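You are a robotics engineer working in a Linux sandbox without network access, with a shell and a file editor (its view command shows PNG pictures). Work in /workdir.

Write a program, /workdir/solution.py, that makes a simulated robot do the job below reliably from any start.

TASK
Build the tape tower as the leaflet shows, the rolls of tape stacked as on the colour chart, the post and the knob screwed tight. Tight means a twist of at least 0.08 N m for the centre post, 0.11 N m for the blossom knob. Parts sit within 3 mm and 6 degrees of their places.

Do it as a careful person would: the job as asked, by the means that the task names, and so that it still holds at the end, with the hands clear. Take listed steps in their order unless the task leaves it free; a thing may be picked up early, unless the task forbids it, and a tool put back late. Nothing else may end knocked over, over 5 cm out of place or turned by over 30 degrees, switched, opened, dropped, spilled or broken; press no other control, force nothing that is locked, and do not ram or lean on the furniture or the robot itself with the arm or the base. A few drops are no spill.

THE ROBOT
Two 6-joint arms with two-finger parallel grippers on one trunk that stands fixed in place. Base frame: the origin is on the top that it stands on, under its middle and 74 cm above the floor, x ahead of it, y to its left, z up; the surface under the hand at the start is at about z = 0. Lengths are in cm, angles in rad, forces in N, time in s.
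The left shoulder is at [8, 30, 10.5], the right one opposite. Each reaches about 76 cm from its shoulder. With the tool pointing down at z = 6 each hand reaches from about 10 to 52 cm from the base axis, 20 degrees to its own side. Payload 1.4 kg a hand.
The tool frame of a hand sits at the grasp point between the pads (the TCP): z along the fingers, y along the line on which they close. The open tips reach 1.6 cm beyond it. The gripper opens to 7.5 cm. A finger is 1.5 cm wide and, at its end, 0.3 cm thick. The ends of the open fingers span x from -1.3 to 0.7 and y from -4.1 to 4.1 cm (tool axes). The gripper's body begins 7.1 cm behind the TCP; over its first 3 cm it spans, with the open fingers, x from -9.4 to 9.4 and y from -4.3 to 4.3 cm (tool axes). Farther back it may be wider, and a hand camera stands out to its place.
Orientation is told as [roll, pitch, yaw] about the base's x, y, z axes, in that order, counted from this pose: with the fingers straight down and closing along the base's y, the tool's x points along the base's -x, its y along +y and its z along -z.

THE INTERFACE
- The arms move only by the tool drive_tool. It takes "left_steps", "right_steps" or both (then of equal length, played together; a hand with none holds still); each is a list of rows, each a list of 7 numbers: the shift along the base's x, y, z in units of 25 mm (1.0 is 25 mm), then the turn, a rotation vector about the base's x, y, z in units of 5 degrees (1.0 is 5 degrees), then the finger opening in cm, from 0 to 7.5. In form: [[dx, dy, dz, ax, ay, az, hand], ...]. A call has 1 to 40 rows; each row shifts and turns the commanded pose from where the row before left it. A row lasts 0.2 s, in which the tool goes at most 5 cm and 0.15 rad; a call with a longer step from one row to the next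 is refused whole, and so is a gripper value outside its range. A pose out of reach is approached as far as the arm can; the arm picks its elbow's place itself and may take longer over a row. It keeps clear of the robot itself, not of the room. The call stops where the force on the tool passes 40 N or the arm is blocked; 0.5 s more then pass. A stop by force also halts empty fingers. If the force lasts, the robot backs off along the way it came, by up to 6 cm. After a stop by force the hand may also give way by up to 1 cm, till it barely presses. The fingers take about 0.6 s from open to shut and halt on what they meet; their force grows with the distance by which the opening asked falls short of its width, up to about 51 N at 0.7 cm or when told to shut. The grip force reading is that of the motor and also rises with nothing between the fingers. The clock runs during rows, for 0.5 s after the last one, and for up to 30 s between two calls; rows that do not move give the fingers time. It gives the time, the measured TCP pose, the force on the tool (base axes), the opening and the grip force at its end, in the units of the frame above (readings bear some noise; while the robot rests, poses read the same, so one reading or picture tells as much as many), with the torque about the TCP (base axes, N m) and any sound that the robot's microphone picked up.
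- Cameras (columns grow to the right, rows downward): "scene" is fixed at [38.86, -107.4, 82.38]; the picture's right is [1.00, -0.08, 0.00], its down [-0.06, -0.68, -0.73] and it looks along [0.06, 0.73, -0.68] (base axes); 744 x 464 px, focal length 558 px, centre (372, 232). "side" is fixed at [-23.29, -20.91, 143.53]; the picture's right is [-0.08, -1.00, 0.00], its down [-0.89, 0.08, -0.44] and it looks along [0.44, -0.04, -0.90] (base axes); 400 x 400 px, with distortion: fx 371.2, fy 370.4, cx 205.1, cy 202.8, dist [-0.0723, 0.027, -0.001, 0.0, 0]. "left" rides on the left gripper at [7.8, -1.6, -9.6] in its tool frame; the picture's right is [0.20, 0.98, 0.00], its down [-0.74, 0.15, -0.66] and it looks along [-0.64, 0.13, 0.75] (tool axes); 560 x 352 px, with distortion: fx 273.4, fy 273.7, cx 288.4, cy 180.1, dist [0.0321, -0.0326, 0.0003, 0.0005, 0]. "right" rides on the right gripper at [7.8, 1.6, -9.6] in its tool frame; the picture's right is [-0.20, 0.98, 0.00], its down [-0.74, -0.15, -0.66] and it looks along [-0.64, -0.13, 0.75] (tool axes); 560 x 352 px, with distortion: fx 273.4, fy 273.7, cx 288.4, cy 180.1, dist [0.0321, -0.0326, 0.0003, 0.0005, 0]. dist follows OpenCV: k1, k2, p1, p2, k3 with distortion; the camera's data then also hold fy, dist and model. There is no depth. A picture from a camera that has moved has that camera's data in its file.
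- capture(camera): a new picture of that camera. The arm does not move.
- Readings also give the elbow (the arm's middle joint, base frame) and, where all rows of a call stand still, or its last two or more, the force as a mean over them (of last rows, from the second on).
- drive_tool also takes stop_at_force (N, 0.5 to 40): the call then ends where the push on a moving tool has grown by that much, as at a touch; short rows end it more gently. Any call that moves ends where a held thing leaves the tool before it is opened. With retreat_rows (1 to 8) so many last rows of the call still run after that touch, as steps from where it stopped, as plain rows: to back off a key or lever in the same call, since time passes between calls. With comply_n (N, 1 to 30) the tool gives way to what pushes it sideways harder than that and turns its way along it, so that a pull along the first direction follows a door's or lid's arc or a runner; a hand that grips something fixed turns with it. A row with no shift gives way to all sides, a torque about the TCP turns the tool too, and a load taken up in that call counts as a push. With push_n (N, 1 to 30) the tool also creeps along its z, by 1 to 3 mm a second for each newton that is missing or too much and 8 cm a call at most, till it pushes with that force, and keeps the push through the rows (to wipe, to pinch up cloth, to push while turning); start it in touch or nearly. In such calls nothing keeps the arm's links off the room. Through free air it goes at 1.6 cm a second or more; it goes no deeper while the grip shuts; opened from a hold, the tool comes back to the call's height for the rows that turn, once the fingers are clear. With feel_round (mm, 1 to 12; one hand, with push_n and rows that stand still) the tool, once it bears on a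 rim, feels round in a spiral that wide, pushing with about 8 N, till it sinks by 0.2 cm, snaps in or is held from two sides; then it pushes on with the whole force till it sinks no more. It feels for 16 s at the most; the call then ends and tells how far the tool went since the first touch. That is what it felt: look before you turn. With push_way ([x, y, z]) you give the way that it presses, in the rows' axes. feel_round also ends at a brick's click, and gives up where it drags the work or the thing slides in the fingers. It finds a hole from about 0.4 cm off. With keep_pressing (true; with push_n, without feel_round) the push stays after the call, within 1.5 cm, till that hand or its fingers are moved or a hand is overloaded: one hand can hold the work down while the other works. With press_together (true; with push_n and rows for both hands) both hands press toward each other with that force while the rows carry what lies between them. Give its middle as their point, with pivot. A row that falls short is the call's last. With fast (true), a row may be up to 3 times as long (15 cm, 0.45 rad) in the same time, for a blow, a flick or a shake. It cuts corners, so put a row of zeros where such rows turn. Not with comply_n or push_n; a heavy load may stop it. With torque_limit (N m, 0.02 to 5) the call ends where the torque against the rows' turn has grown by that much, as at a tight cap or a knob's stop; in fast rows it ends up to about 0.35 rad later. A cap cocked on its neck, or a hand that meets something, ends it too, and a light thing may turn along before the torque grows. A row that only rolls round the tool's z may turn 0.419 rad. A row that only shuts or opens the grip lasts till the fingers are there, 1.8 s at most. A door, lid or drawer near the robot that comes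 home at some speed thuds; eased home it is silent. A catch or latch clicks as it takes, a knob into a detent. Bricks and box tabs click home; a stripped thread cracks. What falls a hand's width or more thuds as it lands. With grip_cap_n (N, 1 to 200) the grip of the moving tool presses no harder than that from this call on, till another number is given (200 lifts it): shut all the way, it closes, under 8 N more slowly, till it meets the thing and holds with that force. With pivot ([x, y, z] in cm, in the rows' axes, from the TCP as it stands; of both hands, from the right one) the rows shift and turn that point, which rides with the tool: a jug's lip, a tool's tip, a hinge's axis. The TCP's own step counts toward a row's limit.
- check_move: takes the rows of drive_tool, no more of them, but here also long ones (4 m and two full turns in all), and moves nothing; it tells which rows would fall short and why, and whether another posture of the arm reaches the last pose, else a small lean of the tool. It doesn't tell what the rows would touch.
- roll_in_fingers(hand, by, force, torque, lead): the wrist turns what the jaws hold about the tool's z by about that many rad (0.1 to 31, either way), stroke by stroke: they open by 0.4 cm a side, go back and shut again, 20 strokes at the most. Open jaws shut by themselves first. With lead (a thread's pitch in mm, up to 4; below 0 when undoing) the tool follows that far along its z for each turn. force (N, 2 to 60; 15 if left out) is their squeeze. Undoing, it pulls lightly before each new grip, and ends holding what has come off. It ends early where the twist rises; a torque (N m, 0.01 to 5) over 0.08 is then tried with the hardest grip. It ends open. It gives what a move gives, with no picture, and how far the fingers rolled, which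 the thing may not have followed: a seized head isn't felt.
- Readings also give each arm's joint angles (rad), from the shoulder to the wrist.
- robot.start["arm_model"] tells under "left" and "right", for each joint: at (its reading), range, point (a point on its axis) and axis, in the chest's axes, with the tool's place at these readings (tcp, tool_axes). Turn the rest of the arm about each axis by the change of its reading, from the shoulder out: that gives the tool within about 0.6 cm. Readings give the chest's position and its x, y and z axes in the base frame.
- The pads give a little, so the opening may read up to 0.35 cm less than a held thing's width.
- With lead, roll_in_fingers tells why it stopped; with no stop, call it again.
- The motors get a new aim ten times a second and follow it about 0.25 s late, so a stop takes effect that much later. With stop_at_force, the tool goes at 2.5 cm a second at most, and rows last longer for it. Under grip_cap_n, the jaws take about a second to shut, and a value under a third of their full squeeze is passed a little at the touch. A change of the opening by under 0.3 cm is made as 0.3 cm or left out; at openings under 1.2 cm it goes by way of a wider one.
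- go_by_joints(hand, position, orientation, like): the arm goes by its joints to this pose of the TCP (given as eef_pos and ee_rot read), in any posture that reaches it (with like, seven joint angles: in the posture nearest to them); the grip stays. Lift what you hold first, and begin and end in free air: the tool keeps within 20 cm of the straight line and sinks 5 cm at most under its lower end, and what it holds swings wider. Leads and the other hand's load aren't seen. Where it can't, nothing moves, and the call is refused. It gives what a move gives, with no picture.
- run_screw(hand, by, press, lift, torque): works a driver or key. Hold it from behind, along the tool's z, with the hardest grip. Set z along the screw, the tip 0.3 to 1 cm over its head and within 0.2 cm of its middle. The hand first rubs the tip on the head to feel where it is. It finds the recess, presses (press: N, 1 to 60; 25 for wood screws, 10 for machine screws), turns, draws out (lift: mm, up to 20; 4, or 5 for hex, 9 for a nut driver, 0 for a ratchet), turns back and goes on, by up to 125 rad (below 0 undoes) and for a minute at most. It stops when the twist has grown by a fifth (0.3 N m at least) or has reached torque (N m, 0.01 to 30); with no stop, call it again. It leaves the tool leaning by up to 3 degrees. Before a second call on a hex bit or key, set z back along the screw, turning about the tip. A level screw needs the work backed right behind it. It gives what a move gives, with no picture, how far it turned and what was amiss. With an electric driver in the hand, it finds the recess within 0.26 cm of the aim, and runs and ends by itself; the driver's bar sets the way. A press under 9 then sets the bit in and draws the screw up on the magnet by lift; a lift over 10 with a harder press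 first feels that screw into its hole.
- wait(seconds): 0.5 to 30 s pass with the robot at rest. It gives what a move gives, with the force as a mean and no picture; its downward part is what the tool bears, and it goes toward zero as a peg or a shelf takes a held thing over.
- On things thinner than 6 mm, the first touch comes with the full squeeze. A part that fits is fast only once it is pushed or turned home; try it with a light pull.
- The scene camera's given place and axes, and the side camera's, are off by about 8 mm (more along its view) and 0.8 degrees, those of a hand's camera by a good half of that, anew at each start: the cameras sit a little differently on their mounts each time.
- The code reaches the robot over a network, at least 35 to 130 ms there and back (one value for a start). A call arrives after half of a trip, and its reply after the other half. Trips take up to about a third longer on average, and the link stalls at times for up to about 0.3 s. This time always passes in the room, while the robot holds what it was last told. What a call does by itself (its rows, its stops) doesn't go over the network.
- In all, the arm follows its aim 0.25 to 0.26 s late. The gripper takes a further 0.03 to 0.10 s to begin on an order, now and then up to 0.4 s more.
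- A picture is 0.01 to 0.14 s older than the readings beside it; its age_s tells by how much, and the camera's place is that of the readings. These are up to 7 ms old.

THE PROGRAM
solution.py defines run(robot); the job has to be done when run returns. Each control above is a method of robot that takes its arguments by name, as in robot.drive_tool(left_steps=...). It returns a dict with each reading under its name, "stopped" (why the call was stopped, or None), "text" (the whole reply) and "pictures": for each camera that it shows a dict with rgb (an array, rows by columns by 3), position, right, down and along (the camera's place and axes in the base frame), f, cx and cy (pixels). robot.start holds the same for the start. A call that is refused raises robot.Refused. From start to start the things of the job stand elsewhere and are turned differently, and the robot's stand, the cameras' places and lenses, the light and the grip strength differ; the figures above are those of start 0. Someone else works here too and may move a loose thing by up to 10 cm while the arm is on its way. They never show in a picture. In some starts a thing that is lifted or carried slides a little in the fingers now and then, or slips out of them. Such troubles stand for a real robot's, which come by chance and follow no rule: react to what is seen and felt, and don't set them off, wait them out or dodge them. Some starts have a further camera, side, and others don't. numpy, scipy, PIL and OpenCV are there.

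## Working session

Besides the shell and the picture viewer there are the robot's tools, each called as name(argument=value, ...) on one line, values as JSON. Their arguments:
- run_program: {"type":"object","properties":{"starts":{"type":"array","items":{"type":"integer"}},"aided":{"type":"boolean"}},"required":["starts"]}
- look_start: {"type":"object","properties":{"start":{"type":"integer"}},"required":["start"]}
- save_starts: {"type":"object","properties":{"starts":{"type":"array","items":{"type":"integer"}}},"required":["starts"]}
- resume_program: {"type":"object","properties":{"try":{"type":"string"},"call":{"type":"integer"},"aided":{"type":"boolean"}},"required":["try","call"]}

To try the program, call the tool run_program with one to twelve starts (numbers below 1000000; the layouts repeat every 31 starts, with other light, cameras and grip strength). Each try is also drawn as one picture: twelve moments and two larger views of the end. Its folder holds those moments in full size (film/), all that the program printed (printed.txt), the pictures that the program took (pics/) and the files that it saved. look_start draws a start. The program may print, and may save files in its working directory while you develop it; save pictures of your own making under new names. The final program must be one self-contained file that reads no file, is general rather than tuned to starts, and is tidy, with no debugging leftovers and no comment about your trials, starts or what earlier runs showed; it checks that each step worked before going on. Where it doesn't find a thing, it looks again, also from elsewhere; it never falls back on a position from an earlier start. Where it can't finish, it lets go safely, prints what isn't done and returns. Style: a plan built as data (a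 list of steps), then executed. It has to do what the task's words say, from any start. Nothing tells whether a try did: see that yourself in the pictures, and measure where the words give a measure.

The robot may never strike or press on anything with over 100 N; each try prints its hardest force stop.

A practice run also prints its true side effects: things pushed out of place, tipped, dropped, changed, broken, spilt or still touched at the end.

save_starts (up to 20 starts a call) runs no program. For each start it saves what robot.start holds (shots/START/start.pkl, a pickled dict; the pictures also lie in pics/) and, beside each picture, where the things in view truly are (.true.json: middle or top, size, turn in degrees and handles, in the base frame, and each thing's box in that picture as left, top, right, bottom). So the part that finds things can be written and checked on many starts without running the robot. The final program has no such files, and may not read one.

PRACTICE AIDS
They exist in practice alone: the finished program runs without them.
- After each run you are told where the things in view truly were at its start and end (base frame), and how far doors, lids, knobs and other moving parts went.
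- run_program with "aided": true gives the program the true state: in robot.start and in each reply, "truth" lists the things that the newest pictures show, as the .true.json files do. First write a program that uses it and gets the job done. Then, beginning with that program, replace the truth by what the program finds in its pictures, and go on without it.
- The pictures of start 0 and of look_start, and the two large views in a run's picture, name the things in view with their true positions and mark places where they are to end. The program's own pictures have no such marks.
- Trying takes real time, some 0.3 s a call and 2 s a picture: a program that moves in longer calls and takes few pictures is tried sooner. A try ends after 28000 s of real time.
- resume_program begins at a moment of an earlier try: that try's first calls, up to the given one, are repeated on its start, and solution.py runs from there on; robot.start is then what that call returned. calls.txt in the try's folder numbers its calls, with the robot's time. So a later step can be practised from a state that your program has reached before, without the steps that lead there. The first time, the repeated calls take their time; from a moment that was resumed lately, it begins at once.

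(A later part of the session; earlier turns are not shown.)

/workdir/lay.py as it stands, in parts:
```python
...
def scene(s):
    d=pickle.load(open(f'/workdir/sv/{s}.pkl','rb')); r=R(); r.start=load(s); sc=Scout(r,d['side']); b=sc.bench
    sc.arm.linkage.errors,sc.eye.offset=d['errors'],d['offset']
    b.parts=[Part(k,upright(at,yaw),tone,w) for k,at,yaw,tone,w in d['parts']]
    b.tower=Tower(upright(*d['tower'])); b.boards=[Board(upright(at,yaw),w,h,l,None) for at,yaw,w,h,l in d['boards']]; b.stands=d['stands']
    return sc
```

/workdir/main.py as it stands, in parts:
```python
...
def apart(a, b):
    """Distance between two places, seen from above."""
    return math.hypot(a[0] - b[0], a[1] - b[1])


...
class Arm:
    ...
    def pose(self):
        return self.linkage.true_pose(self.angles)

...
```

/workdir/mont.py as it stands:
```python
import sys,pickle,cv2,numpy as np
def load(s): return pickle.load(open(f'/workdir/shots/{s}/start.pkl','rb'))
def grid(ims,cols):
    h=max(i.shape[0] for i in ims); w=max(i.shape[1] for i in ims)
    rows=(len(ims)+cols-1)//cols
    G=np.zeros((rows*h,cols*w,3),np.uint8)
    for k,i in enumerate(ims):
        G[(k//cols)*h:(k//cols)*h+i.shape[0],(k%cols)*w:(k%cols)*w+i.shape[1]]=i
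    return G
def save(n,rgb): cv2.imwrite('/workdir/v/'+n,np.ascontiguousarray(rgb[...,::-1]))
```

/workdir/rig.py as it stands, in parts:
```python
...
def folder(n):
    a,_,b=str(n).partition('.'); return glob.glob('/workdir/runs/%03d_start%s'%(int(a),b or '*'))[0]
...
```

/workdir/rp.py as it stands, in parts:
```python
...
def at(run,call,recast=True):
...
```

```bash
cd /workdir; cat src/p9_job.py; cat rp.py; cat ed.py; cat nt.sh; cat t30.py
```

```text
# ----------------------------------------------------------------- the job

Step = namedtuple("Step", "name action seat")
ATTEMPTS = 6


def make_plan():
    """The steps of the leaflet, in its order."""
    post, knob = Seat("post", None, BASE_TOP), Seat("knob", None, BASE_TOP + SHOULDER + HUB_TOP)
    plan = [Step("make room round the base", Builder.make_room, None),
            Step("set the centre post on the base", Builder.install, post),
            Step("screw the centre post tight", Builder.tighten, post)]
    plan += [Step(f"set a spindle on the {stack} peg", Builder.install, Seat("spindle", peg, BASE_TOP))
             for stack, (peg, _) in CHART.items()]
    plan += [Step(f"stack the {colour} roll at the {stack}", Builder.install,
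                  Seat("roll", peg, BASE_TOP + level * ROLL_HEIGHT, colour))
             for stack, (peg, colours) in CHART.items() for level, colour in enumerate(colours)]
    return plan + [Step("put the top plate on", Builder.install, Seat("plate", None, BASE_TOP + SHOULDER)),
                   Step("set the blossom knob on the post", Builder.install, knob),
                   Step("screw the blossom knob tight", Builder.tighten, knob),
                   Step("take the hand clear", Builder.withdraw, None)]


def attempted(robot, name, action, *arguments):
    """Whether an action goes through without trouble."""
    try:
        action(*arguments)
    except (Trouble, robot.Refused) as trouble:
        print(f"Trouble while trying to {name}: {trouble}")
        note("TROUBLE", name, trouble)  #DBG
        return False
    return True


def get_ready(robot):
    """Look round with one arm after the other; gives the builder that has the base in reach, or None."""
    for side in 2 * working_sides(robot.start):
        builder = Builder(robot, side)
        if attempted(robot, f"look round with the {side} arm", builder.survey):
            return builder
        attempted(robot, f"take the {side} arm back", builder.stand_down)
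    return None


def carry_out(builder, step):
    """Do a step, if need be in several attempts; tells whether it is done."""
    robot = builder.arm.robot
    for _ in range(ATTEMPTS):
        if attempted(robot, step.name, step.action, builder, step.seat):
            return True
        attempted(robot, "get the hand into free air", builder.recover)
    return False


def execute(builder, plan):
    """Work through a plan; gives the steps that are left undone."""
    for done, step in enumerate(plan):
        if not carry_out(builder, step):
            attempted(builder.arm.robot, "let go safely", builder.give_up)
            return plan[done:]
        note("DONE", step.name)  #DBG
    return []


def run(robot):
    plan = make_plan()
    builder = get_ready(robot)
    undone = execute(builder, plan) if builder else plan
    for step in undone:
        print("Not done:", step.name)
    if not undone:
        print("The tape tower is built.")
"""rp.at(run, call): replay a run offline up to a call; gives the builder (made with the code of that run, recast to the present code)"""
import rig,importlib.util,sys,gc,numpy as np,main
np.set_printoptions(precision=2,suppress=True,linewidth=200)
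def at(run,call,recast=True):
    r=rig.Tape(None,run,call); r.quiet=1
    spec=importlib.util.spec_from_file_location('old',rig.folder(run)+'/used.py'); old=importlib.util.module_from_spec(spec); sys.modules['old']=old; spec.loader.exec_module(old)
    got=[]; i0=old.Builder.__init__
    def init(s,*a): got.append(s); i0(s,*a)
    old.Builder.__init__=init
    try: old.run(r)
    except rig.End as e: assert 'over' in str(e),e
    if recast:
        for o in gc.get_objects():
            c=type(o)
            if getattr(c,'__module__','')=='old' and not isinstance(o,tuple) and hasattr(main,c.__name__): o.__class__=getattr(main,c.__name__)
    return got[-1]
def sub(path,*pairs):
    p='/workdir/src/'+path if not path.startswith('/') else path
    import glob
    p=glob.glob(p+'*')[0]; s=open(p).read()
    for a,b in zip(pairs[::2],pairs[1::2]):
        assert s.count(a)==1,(s.count(a),a)
        s=s.replace(a,b)
    open(p,'w').write(s)
def func(path,name,text):
    """replace a def (method or function) by name"""
    import glob,re
    p=glob.glob('/workdir/src/'+path+'*')[0]; L=open(p).read().split('\n')
    i=[k for k,l in enumerate(L) if re.match(r'\s*def '+name+r'\(',l)]; assert len(i)==1,(name,i); i=i[0]
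    ind=len(L[i])-len(L[i].lstrip()); j=i+1
    while j<len(L) and (not L[j].strip() or len(L[j])-len(L[j].lstrip())>ind): j+=1
    while not L[j-1].strip(): j-=1
    new=text.strip('\n').split('\n') if text.strip() else []
    if not new:
        while j<len(L) and not L[j].strip(): j+=1
    open(p,'w').write('\n'.join(L[:i]+new+L[j:]))
# nt.sh run[.start] [from [to]] : notes only, with call numbers; PAT filters
F=$(python3 -c "import rig;print(rig.folder('$1'))")
awk -v a=${2:-0} -v b=${3:-999999} '/^[0-9]+ /{n=$1; if(match($0,/-> t[0-9.]+/)) t=substr($0,RSTART+4,RLENGTH-4); if(n>=a&&n<=b&&($0~/STOP|REFUSED/||$0~/ \| /)) print substr($0,1,300); next} {if(n>=a&&n<=b){sub(/^   # /,""); print n, $0}}' $F/trace.txt | grep -Ev "${NOT:- low }" | grep -E "${PAT:-.}" | sed 's/  */ /g; s/\[ /[/g; s/ \]/]/g; s/-0\. /0 /g; s/-0\.\]/0]/g; s/\([ []-\?\)0\./\1./g' | cut -c1-${W:-200}
from lay import *
import sys,time
for s in map(int,sys.argv[1:]):
    sc=scene(s); b=sc.bench; P=Planner(b); out=[]; t=time.time()
    if s==5: b.parts.append(Part('spindle',upright([13.7,34.6,0])))
    for st in make_plan():
        if st.action is not Builder.install: continue
        seat=st.seat; part=b.part_for(seat)
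        if part is None: out.append('MISSING '+seat.kind); b.tower.filled.append(seat); continue
        r=apart(part.pose.at,sc.foot); goal=Goal(b.tower.place(seat),[h-seat.height for h in LEDGES[seat.kind]])
        if next(P.grasps(part,goal),None) is None:
            g=next(P.grasps(part,None),None)
            h=None if g else next((x for k in HOOKS.get(part.kind,()) for x in P.hauls(part,k)),None)
            out.append('%s@%.0f:%s'%(seat.colour or part.kind,r,'t%.0f o%.1f'%(facing(g.tool)[1]/DEG,g.opening) if g else 'haul t%.0f d%.0f %s'%(math.acos(-h[0].axes[2,2])/DEG,length(h[1]),'BORE' if apart(h[0].at,sc.foot)<r else '') if h else 'NONE'))
        b.parts.remove(part); b.tower.filled.append(seat)
    print(s,' | '.join(out),'%.0fs'%(time.time()-t),flush=True)
```

```bash
cd /workdir; F=$(python3 -c "import rig;print(rig.folder('40.54'))"); grep -n "other arm" $F/trace.txt | head -8 | cut -c1-420; grep -c "other arm" $F/trace.txt; cat tr.sh
```

```text
1679:1017 drive_tool l=n40 d[3.11, -69.13, -0.03] r[-0.2, -14.9, -223.8] w5.5 -> t1148.8 [14.99, -14.78, 18.49] F[-0.6, -0.9, 0.2] T[0.0, 0.03, 0.01] w5.52/0.1 | left hand out of reach, approached as far as the arm can: row 38 (row 38: the arm would meet the other arm; short by 2.1 cm and 0.052 rad)
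1708:1044 drive_tool l=n30 d[-27.15, -62.23, 0.07] r[-7.5, -10.9, -119.9] w6.7 -> t1206.3 [14.76, -14.87, 18.05] F[-1.6, 6.9, -3.9] T[-0.04, -0.03, 0.02] w6.7/0.0 | left hand out of reach, approached as far as the arm can: row 28 (row 28: the arm would meet the other arm; short by 2.2 cm and 0.052 rad)
1751:1085 drive_tool l=n6 d[-10.6, -2.86, -0.31] r[-1.4, -1.0, -17.0] w7.5 -> t1289.8 [12.98, -15.1, 18.36] F[-0.2, -3.4, 1.9] T[0.06, 0.04, 0.01] w7.5/0.0 | left hand out of reach, approached as far as the arm can: row 2 (row 2: the arm would meet the other arm; short by 0.3 cm and 0.017 rad)
1785:1117 drive_tool l=n37 d[15.95, 73.66, 0.04] r[7.0, 6.1, 100.4] w7.5 -> t1336.4 [6.7, -16.92, 17.77] F[0.1, -1.1, 0.4] T[0.07, -0.01, 0.0] w7.5/0.0 | left hand out of reach, approached as far as the arm can: row 1 (row 1: the arm would meet the other arm; short by 2.7 cm and 0.035 rad)
1788:1119 drive_tool l=n12 d[13.37, 25.7, -1.63] r[19.0, 6.2, 37.8] w7.5 -> t1339.5 [6.7, -16.89, 17.76] F[-0.3, -0.9, -0.1] T[0.0, -0.02, 0.02] w7.5/0.0 | left hand out of reach, approached as far as the arm can: row 1 (row 1: the arm would meet the other arm; short by 2.8 cm and 0.07 rad)
1790:1120 drive_tool l=n2 d[0.02, 0.03, 3.0] r[-0.0, 0.0, 0.0] w7.5 -> t1340.3 [6.7, -16.89, 17.76] F[0.9, -0.4, 0.8] T[0.01, -0.03, 0.01] w7.5/0.1 | left hand out of reach, approached as far as the arm can: row 1 (row 1: the arm would meet the other arm; short by 1.5 cm and 0.0 rad)
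1791:1121 drive_tool l=n18 d[16.29, 38.17, 2.35] r[15.7, 9.4, 62.8] w7.5 -> t1341.1 [6.7, -16.89, 17.76] F[0.6, 0.3, 0.5] T[0.03, -0.03, 0.0] w7.5/0.1 | left hand out of reach, approached as far as the arm can: row 1 (row 1: the arm would meet the other arm; short by 3.1 cm and 0.07 rad)
7
# tr.sh run[.start] fromcall [tocall]
F=$(python3 -c "import rig;print(rig.folder('$1'))")
sed -n "/^$2 /,/^${3:-999999} /p" $F/trace.txt | sed 's/capture camera=.*/cap/' | sed -e 's/drive_tool [rl]=//; s/, / /g' | tr '\n' '@' | sed 's/@   # / #/g; s/@/\n/g' | cut -c1-${W:-230}
```

```bash
cd /workdir; sed -n 1,330p src/p2_vision.py
```

```text
# ------------------------------------------------------------------ vision

# A picture is split into three layers, all of which count from the table's own
# colour: brightness, warmth (red over blue) and pinkness (both over green).
BRIGHT, WARM, PINK = np.eye(3)
CARD = np.array([0.22, -0.1, 0.0])  # the layers of a roll's core
TIP = np.array([0.55, 0.1, 1.35])  # the fingertip's corner that faces the camera
Edges = namedtuple("Edges", "points along outward colour shading")
Fit = namedtuple("Fit", "pose share count")


def finger_pieces(opening):
    """Convex pieces, in tool axes, that cover both fingers and their rail."""
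    half = opening / 2
    sections = [(1.55, -0.7, 0.3), (-1.4, -2.8, 0.75), (-4.7, -5.2, 2.7), (-7.0, -8.0, 2.7)]
    corners = [[(x, half + y, z) for x in (0.6, back) for y in (0, thick)] for z, back, thick in sections]
    pieces = [np.array(a + b) * [1, side, 1] for a, b in zip(corners, corners[1:]) for side in (-1, 1)]
    rail = itertools.product((0.6, -9.0), (-half - 2.6, half + 2.6), (-6.3, -8.5))
    return pieces + [np.array(list(rail))]


class View:
    """A picture, and the pose that its camera is taken to have had."""

    def __init__(self, picture):
        self.rgb = cv2.GaussianBlur(picture["rgb"].astype(np.float32), (0, 0), 0.6)
        self.focal = np.array([picture["f"], picture.get("fy", picture["f"])])
        self.centre = np.array([picture["cx"], picture["cy"]]) - 0.5
        self.dist = np.array(picture.get("dist", np.zeros(5)), float)
        axes = squared(np.stack([picture["right"], picture["down"], picture["along"]], 1))
        self.given = self.pose = Pose(picture["position"], axes)
        self.angles = None
        self.opening = 0.0
        self.layers = None

    def develop(self, table, blind=()):
        """Work out the layers; blind lists convex bodies (camera axes) to leave out."""
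        r, g, b = np.moveaxis(self.rgb / np.float32(table), 2, 0)
        self.layers = np.stack([(r + g + b) / 3, r - b, (r + b) / 2 - g], 2)
        mask = np.zeros(r.shape, np.uint8)
        for body in blind:
            cv2.fillConvexPoly(mask, cv2.convexHull(self.project(body, Pose()).round().astype(np.int32)), 1)
        self.layers[cv2.dilate(mask, np.ones((5, 5), np.uint8)) > 0] = np.nan

    def project(self, points, pose=None):
        pose = pose or self.pose
        local = (points - pose.at) @ pose.axes
        depth = np.maximum(local[..., 2], 1e-3)
        x, y = local[..., 0] / depth, local[..., 1] / depth
        k1, k2, p1, p2 = self.dist[:4]
        rr = np.minimum(x * x + y * y, 2.0)
        gain = 1 + rr * (k1 + k2 * rr)
        bent = [x * gain + 2 * p1 * x * y + p2 * (rr + 2 * x * x),
                y * gain + 2 * p2 * x * y + p1 * (rr + 2 * y * y)]
        return np.clip(np.stack(bent, -1) * self.focal + self.centre, -5000, 5000)

    def sample(self, pixels, image=None):
        """Values at these pixels; NaN outside the picture and behind the fingers."""
        image = self.layers if image is None else image
        flat = pixels.reshape(-1, 2).astype(np.float32)
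        grid = np.pad(flat, ((0, 512 - len(flat) % 512), (0, 0))).reshape(-1, 512, 2)
        values = cv2.remap(image, grid, None, cv2.INTER_LINEAR,
                           borderMode=cv2.BORDER_CONSTANT, borderValue=[np.nan] * 4)
        return values.reshape(-1, *image.shape[2:])[:len(flat)].reshape(pixels.shape[:-1] + image.shape[2:])

    def tones(self, points):
        """The layers at places in the room, made independent of how much light falls there."""
        values = self.sample(self.project(points))
        level = np.maximum(values[..., :1], 0) + 0.1
        return np.concatenate([np.log(level), values[..., 1:] / level], -1)

    def grain(self, points):
        """How many cm of the table one pixel covers at these places, at worst."""
        rays = points - self.pose.at
        distance = np.linalg.norm(rays, axis=-1)
        return distance ** 2 / np.maximum(-rays[..., 2], 1e-3) / self.focal[0]

    def sees(self, points):
        return np.isfinite(self.sample(self.project(np.asarray(points, float)))[..., 0])

    def bare(self, points):
        """The share of these places that has the table's colour."""
        bright, warm, pink = self.tones(points).T
        alike = (np.abs(warm) < 0.12) & (np.abs(pink) < 0.04) & (bright > -0.8)
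        return alike.sum() / max(np.isfinite(bright).sum(), len(points) / 3)


# Outlines. Each gives the edges of a part, in its own axes, as seen from a place.
# The colour of an edge is the mix of layers that is higher on its inner side;
# its shading is how much a step in brightness counts, whichever way it goes.

def rim(eye, radius, height, colour, half=0, at=(0, 0, 0), count=32):
    """A level circle; half = 1 keeps the side near the eye, -1 the far side."""
    outward, toward = circle(count), (eye - at) * [1, 1, 0]
    if half:
        outward = outward[half * (outward @ toward - radius) > 0.12 * length(toward)]
    return Edges(at + outward * radius + UP * height, np.cross(UP, outward), outward,
                 np.tile(colour, (len(outward), 1)), np.zeros(len(outward)))


def flanks(eye, radius, low, high, colour, at=(0, 0, 0), count=10):
    """The two straight sides of an upright cylinder."""
    spread = math.acos(min(1, radius / max(apart(eye, at), 1e-6)))
    outward = np.repeat([heading(bearing(eye - at) + s * spread) for s in (-1, 1)], count, 0)
    heights = np.tile(np.linspace(low, high, count), 2)
    return Edges(at + outward * radius + UP * heights[:, None], np.tile(UP, (2 * count, 1)), outward,
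                 np.tile(colour, (2 * count, 1)), np.zeros(2 * count))


def border(points, colour):
    """A closed level line that runs anticlockwise."""
    along = np.roll(points, -1, 0) - np.roll(points, 1, 0)
    along /= np.linalg.norm(along, axis=1, keepdims=True)
    return Edges(points, along, np.cross(along, UP), np.tile(colour, (len(points), 1)), np.zeros(len(points)))


def joined(*edges):
    return Edges(*map(np.concatenate, zip(*edges)))


def only(edges, keep):
    return Edges(*(values[keep] for values in edges))


def peg_place(index):
    """Place of a peg on the base, or of a hole in the plate; the first lies along x."""
    return PEG_CIRCLE * heading(index * 120 * DEG)


def ring_outline(eye):
    return rim(eye, ROLL_BORE - 0.0013 * length(eye), ROLL_HEIGHT, -0.6 * BRIGHT, count=40)


def roll_outline(eye, tone):
    colour, core = (mix / max(length(mix), 1e-6) for mix in (tone * [0.25, 1, 1], (CARD - tone) * [0.6, 1, 1]))
    edges = [ring_outline(eye), rim(eye, ROLL_RADIUS, ROLL_HEIGHT, colour, -1),
             rim(eye, ROLL_RADIUS, 0.03, colour, 1), flanks(eye, ROLL_RADIUS, 0.4, 1.1, colour, count=3)]
    if length(eye) < 18 and length(CARD - tone) > 0.25:
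        edges.append(rim(eye, ROLL_CORE, ROLL_HEIGHT, core, count=40))
    return joined(*edges)


def spindle_outline(eye):
    edges = joined(flanks(eye, SPINDLE_RADIUS, 0.4, 6.0, WARM, count=14), rim(eye, SPINDLE_RADIUS, 0.1, WARM, 1),
                   rim(eye, 1.05, SHOULDER, WARM, -1, count=20))
    return edges._replace(shading=edges.shading + 0.3)


def post_outline(eye):
    return joined(flanks(eye, POST_RADIUS, 0.4, 6.3, WARM, count=14), rim(eye, POST_RADIUS, 0.07, WARM, 1),
                  rim(eye, POST_RADIUS, SHOULDER - 0.07, WARM, -1, count=20))


def peg_outline(eye, at=(0, 0, 0)):
    return joined(rim(eye, PEG_RADIUS, PEG_TOP - 0.03, WARM, -1, at, 20),
                  rim(eye, PEG_RADIUS, BASE_TOP + 0.08, WARM, 1, at, 20),
                  flanks(eye, PEG_RADIUS, BASE_TOP + 0.3, PEG_TOP - 0.3, WARM, at, 4))


def disc_outline(eye):
    return joined(rim(eye, BASE_RADIUS - 0.03, BASE_TOP - 0.06, 0.15 * BRIGHT - WARM, -1, count=72),
                  rim(eye, BASE_RADIUS, 0.2, 0.15 * BRIGHT - WARM, 1, count=36))


def base_outline(eye):
    return joined(disc_outline(eye), *(peg_outline(eye, peg_place(k)) for k in range(3)))


def plate_outline(eye):
    corners = [[peg_place(k) + PLATE_CORNER * heading((k * 120 + a) * DEG) for a in range(-60, 61, 20)]
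               for k in range(3)]
    line = np.concatenate([np.r_[corners[k], np.linspace(corners[k][-1], corners[(k + 1) % 3][0], 12)[1:-1]]
                           for k in range(3)])
    edge = border(line, 1.5 * PINK)
    edge.points[:, 2] = np.where(((eye - line) * edge.outward).sum(1) > 0, 0.02, PLATE_THICKNESS - 0.02)
    holes = [rim(eye, 0.4, PLATE_THICKNESS, -0.6 * BRIGHT, 0, peg_place(k), 12) for k in range(3)]
    return joined(edge, *holes, rim(eye, 0.29, HUB_TOP, -0.6 * BRIGHT, count=12))


def knob_outline(eye):
    petal = [(-32, 1.07), (-27, 1.3), (-20, 1.52), (-10, 1.66), (0, 1.58), (10, 1.66), (20, 1.52), (27, 1.3), (32, 1.07)]
    line = np.array([r * heading((72 * k + a) * DEG) + UP * KNOB_HEIGHT for k in range(5) for a, r in petal])
    petals = border(line, 0.5 * BRIGHT - WARM)
    return joined(rim(eye, 0.33, KNOB_HEIGHT, 1.5 * PINK, count=20), only(petals, petals.outward @ heading(bearing(eye)) < 0.1))


def hidden(eye, points, posts):
    """Which points lie behind one of these upright cylinders (x, y, radius, foot, top)."""
    covered = np.zeros(len(points), bool)
    rays = eye - points
    for x, y, radius, foot, top in posts:
        offset = points[:, :2] - (x, y)
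        a, b = (rays[:, :2] ** 2).sum(1) + 1e-9, (offset * rays[:, :2]).sum(1)
        reach = b * b - a * ((offset ** 2).sum(1) - (radius + 0.15) ** 2)
        root = np.sqrt(np.maximum(reach, 0))
        enter, leave = np.maximum((-b - root) / a, 0.01), np.minimum((-b + root) / a, 1)
        ends = np.sort([points[:, 2] + rays[:, 2] * enter, points[:, 2] + rays[:, 2] * leave], 0)
        covered |= (reach > 0) & (leave > enter) & (ends[0] < top + 0.1) & (ends[1] > foot)
    return covered


def trace(view, pose, outline, reach, posts):
    """Seek an outline's edges within reach pixels of where a pose puts them."""
    edges = outline(pose.inverse().place(view.pose.at))
    points = pose.place(edges.points)
    pixels = view.project(points)
    along = view.project(pose.place(edges.points + 0.01 * edges.along)) - pixels
    along /= np.linalg.norm(along, axis=1, keepdims=True) + 1e-12
    normal = along[:, ::-1] * [1, -1]
    normal *= np.sign(((view.project(pose.place(edges.points + 0.01 * edges.outward)) - pixels) * normal)
                      .sum(1, keepdims=True))
    steps = np.arange(-reach - 1, reach + 1.01, 0.5)
    line = pixels[:, None] + steps[:, None] * normal[:, None]
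    values = sum(view.sample(line + side * along[:, None]) for side in (-0.8, 0, 0.8)) / 3
    seen = np.isfinite(values[:, np.abs(steps) <= 2, 0]).all(1) & ~hidden(view.pose.at, points, posts)
    level = np.fmax(np.fmax.reduce(values[..., 0], 1), 0.3)
    falls = np.nan_to_num(values[:, :-2] - values[:, 2:]) / level[:, None, None]
    fall = (falls * edges.colour[:, None]).sum(2) + edges.shading[:, None] * np.abs(falls[..., 0])
    steps, rows = steps[1:-1], np.arange(len(points))
    best = np.argmax((fall * np.exp(-0.4 * (steps / reach) ** 2))[:, 1:-1], 1) + 1
    before, peak, after = (fall[rows, best + k] for k in (-1, 0, 1))
    between = np.clip(0.5 * (before - after) / np.minimum(before - 2 * peak + after, -1e-6), -1, 1)
    found = pixels + (steps[best] + 0.5 * between)[:, None] * normal
    keep = seen & (peak > 0.028) & (peak >= np.maximum(before, after))
    return edges.points[keep], found[keep], normal[keep], int(seen.sum())


def fit(views, pose, outline, spread, posts=(), reaches=(6, 4, 2.5, 2), start=None, yaw=0.0):
    """Fit an outline to the edges in some views.

    spread tells how far the pose may be off: three shifts and three turns, in axes turned by yaw.
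    The answer holds the share of the visible outline that lies on an edge.
    """
    axes = np.kron(np.eye(2), turn_z(yaw))
    stiffness = axes / np.maximum(spread, 1e-5) ** 2 @ axes.T
    prior, pose = pose, start or pose
    misses, seen = np.zeros(0), 0
    for reach in reaches:
        traces = [(view, *trace(view, pose, outline, reach, posts)) for view in views]
        seen = sum(t[4] for t in traces)
        for scale in (reach / 2, reach / 4, reach / 4):
            slopes, misses = [], []
            for view, points, found, normal, _ in traces:
                placed = pose.place(points)
                pixels = view.project(placed)
                slope = np.stack([((view.project(placed + 1e-3 * axis) - pixels) * normal).sum(1) / 1e-3
                                  for axis in np.eye(3)], 1)
                slopes.append(np.c_[slope, np.cross(placed - pose.at, slope)])
                misses.append(((found - pixels) * normal).sum(1))
            slopes, misses = np.concatenate(slopes), np.concatenate(misses)
            weights = 1 / (1 + (misses / scale) ** 2) ** 2
            step = np.linalg.solve(slopes.T @ (slopes * weights[:, None]) + stiffness,
                                   slopes.T @ (weights * misses) + stiffness @ np.concatenate(pose.to(prior)))
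            pose = pose.turned(step[3:]).shifted(step[:3])
    count = int((np.abs(misses) < 0.9).sum())
    return Fit(pose, count / max(seen, 1), count)


def freedom(level=0.0, height=0.0, lean=0.0, yaw=0.0):
    return np.array([level, level, height, lean, lean, yaw])


# Finding parts. Every place on the table is scored by how much it looks like a part.

def table_grid(view, step, height, coarsest):
    """A level grid round the camera's footprint, and which of its points show well."""
    x, y = np.meshgrid(np.arange(-16, 96, step), np.arange(-100, 100, step), indexing="ij")
    points = np.stack([x, y, np.full(x.shape, height)], -1)
    rough = points[::8, ::8]
    shown = view.sees(rough) & (view.grain(rough) < coarsest)
    if not shown.any():
        return points[:8, :8], np.zeros((8, 8), bool)
    rows, columns = (np.flatnonzero(shown.any(axis)) * 8 for axis in (1, 0))
    points = points[max(rows[0] - 16, 0):rows[-1] + 16, max(columns[0] - 16, 0):columns[-1] + 16]
    return points, view.grain(points) < coarsest


def peaks(score, least, width):
    highest = cv2.dilate(score, np.ones((width, width), np.uint8))
    found = sorted(zip(*np.nonzero((score >= highest) & (score > least))), key=lambda k: -score[k])
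    return found[:40]


def ring_places(view):
    """Places where a bright card core rings a darker hole."""
    step = 0.14
    points, good = table_grid(view, step, ROLL_HEIGHT, 0.6)
    bright = np.ascontiguousarray(view.tones(points)[..., 0], np.float32)
    dy, dx = (np.nan_to_num(cv2.Sobel(bright, cv2.CV_32F, *order)) / (8 * step) for order in ((1, 0), (0, 1)))
    score = np.zeros(bright.shape, np.float32)
    for x, y, _ in circle(16):
        rise = np.clip((dx * x + dy * y - 0.7 * np.abs(dx * y - dy * x)) / 0.7, 0, 1).astype(np.float32)
        moves = (np.float32([[1, 0, -r * y / step], [0, 1, -r * x / step]]) for r in (1.2, 1.35, 1.5, 1.65))
        score += np.maximum.reduce([cv2.warpAffine(rise, move, rise.shape[::-1]) for move in moves]) / 16
    return [points[k] * [1, 1, 0] for k in peaks(cv2.GaussianBlur(score, (0, 0), 1) * good, 0.42, 19)]


def contrast_places(view, pairs, gate, step=0.3, least=0.45):
    """Places where pairs of points differ in colour as a part's would.

    Points are (toward the camera, sideways, up). A pair is (inner, outer, colour);
    gate, if given, is (height, colour), which must be above 1 at the part's middle.
    """
    points, good = table_grid(view, step, 0.0, 0.6)
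    if gate:
        good &= np.nan_to_num(view.tones(points + UP * gate[0]) @ gate[1]) > 1
    places = points[good]
    toward = (view.pose.at - places) * [1, 1, 0]
    toward /= np.linalg.norm(toward, axis=1, keepdims=True) + 1e-9
    frames = np.stack([toward, np.cross(UP, toward), np.tile(UP, (len(places), 1))], 1)
    score = np.zeros(good.shape, np.float32)
    for inner, outer, colour in pairs:
        difference = view.tones(places + inner @ frames) - view.tones(places + outer @ frames)
        score[good] += np.clip(np.nan_to_num(difference @ colour), -0.5, 1) / len(pairs)
    return [points[k] for k in peaks(cv2.GaussianBlur(score, (0, 0), 0.7), least, int(2.4 / step) | 1)]


def column_pairs(radius, colour):
    pairs = [((0, side * (radius - 0.35), z), (0, side * (radius + 0.45), z))
             for side in (-1, 1) for z in (0.7, 2.0, 3.3, 4.6, 5.9)]
    pairs += [((radius, y, 0.7), (radius + 0.7, y, 0)) for y in (-0.4, 0, 0.4)]
    pairs += [((radius, y, 5.7), (-radius - 0.5, 1.6 * y, 7.2)) for y in (-0.5, 0.5)]
    return [(np.array(a), np.array(b), colour) for a, b in pairs]


def disc_pairs(inner, outer, colour, count=12):
    """Pairs between two level circles, each given as (radius, height)."""
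    return [(way * inner[0] + UP * inner[1], way * outer[0] + UP * outer[1], colour) for way in circle(count)]
```

```bash
cd /workdir; cat lay.py | head -40; cat t48.py; cat > /tmp/q.py <<'E'
from lay import *
for s in range(31):
    sc=scene(s); b=sc.bench; f=sc.foot*[1,-1,1]
    idle=[c for c in b.fixed if c[1]*sc.foot[1]<0 and abs(c[1])>10]
    d=sorted((min(apart(p.pose.at,c)-c[2] for c in idle),p.kind,p.pose.at[:2].round()) for p in b.parts)[0]
    print(s,'%.0f'%d[0],d[1],d[2],'tower',b.tower.pose.at[:2].round(),end=' ; ')
E
PYTHONPATH=/workdir python3 /tmp/q.py
```

```text
from main import *
import pickle
from mont import load
np.set_printoptions(precision=2,suppress=True,linewidth=200)
class R: pass
def scene(s):
    d=pickle.load(open(f'/workdir/sv/{s}.pkl','rb')); r=R(); r.start=load(s); sc=Scout(r,d['side']); b=sc.bench
    sc.arm.linkage.errors,sc.eye.offset=d['errors'],d['offset']
    b.parts=[Part(k,upright(at,yaw),tone,w) for k,at,yaw,tone,w in d['parts']]
    b.tower=Tower(upright(*d['tower'])); b.boards=[Board(upright(at,yaw),w,h,l,None) for at,yaw,w,h,l in d['boards']]; b.stands=d['stands']
    return sc
import rp,rig; from main import *
import pickle
n=next(int(l.split()[0]) for l in __import__('subprocess').getoutput('sh nt.sh 40.43').split('\n') if "can't be reached" in l)
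B=rp.at('40.43',n); P=B.planner; b=B.bench
print([(p.kind,p.pose.at.round(1)[:2].tolist()) for p in b.parts]); part=b.loose('spindle')[0]
radial=bearing(part.pose.at-B.foot); print(radial/DEG)
fixed=b.fixed; res=[]
for spin in range(-120,121,15):
  for tilt in range(-55,46,5):
    t=grip_pose(part,radial+spin*DEG,tilt*DEG)
    if P.strain(t)<np.inf:
        g=[]
        for cols in (mast_columns(),fixed[len(mast_columns()):],[]):
            b.fixed=cols; sp=b.space(part,opening=4.1,floor=0.); g.append(min(sp.gap([backed(t,r)],floor=False,exact=False) for r in (0,2.5,5,7.5)))
        res.append((min(g),spin,tilt,np.round(g,2)))
b.fixed=fixed
for r in sorted(res,key=lambda r:-r[0])[:8]: print(r)
print(len(list(itertools.islice(P.grasps(part,None),40))))Traceback (most recent call last):
  File "/tmp/q.py", line 1, in <module>
    from lay import *
  File "/workdir/lay.py", line 1, in <module>
    from main import *
  File "/workdir/main.py", line 15, in <module>
    import cv2
ModuleNotFoundError: No module named 'cv2'
```

```bash
cd /workdir; export OMP_NUM_THREADS=1 OPENBLAS_NUM_THREADS=1; PYTHONPATH=/workdir:$PYTHONPATH python3 /tmp/q.py
```

```text
0 6 roll [26. 18.] tower [ 41. -23.] ; 1 15 roll [19.  9.] tower [ 41. -22.] ; 2 16 spindle [8. 3.] tower [ 40. -22.] ; 3 10 plate [ 25. -13.] tower [35. 15.] ; 4 13 roll [ 19. -11.] tower [41. 21.] ; 5 14 roll [ 35. -10.] tower [29. 30.] ; 6 7 roll [ 24. -18.] tower [28. 19.] ; 7 6 roll [ 16. -20.] tower [34. 15.] ; 8 13 roll [10. -7.] tower [35. 15.] ; 9 21 plate [29. -2.] tower [39. 22.] ; 10 12 roll [12.  8.] tower [ 41. -21.] ; 11 12 knob [13.  9.] tower [ 40. -23.] ; 12 9 roll [ 9. 10.] tower [ 36. -22.] ; 13 14 roll [29.  9.] tower [ 41. -21.] ; 14 6 roll [32. 17.] tower [ 42. -22.] ; 15 13 spindle [13.  8.] tower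 [ 35. -30.] ; 16 9 spindle [38. 14.] tower [ 29. -20.] ; 17 22 plate [41. -1.] tower [27. 30.] ; 18 15 roll [31. -8.] tower [40. 22.] ; 19 18 spindle [18.  3.] tower [ 34. -29.] ; 20 14 spindle [27. 10.] tower [ 41. -21.] ; 21 4 roll [ 21. -21.] tower [28. 20.] ; 22 11 roll [17. 10.] tower [ 41. -22.] ; 23 6 plate [ 26. -13.] tower [35. 15.] ; 24 2 plate [ 18. -20.] tower [27.  7.] ; 25 10 spindle [31. 13.] tower [ 41. -22.] ; 26 10 roll [ 29. -15.] tower [31. 20.] ; 27 10 plate [ 31. -13.] tower [42. 22.] ; 28 23 spindle [34. -0.] tower [ 41. -21.] ; 29 10 roll [25. 15.] tower [ 39. -21.] ; 30 15 roll [33.  8.] tower [ 42. -22.] ; 
```

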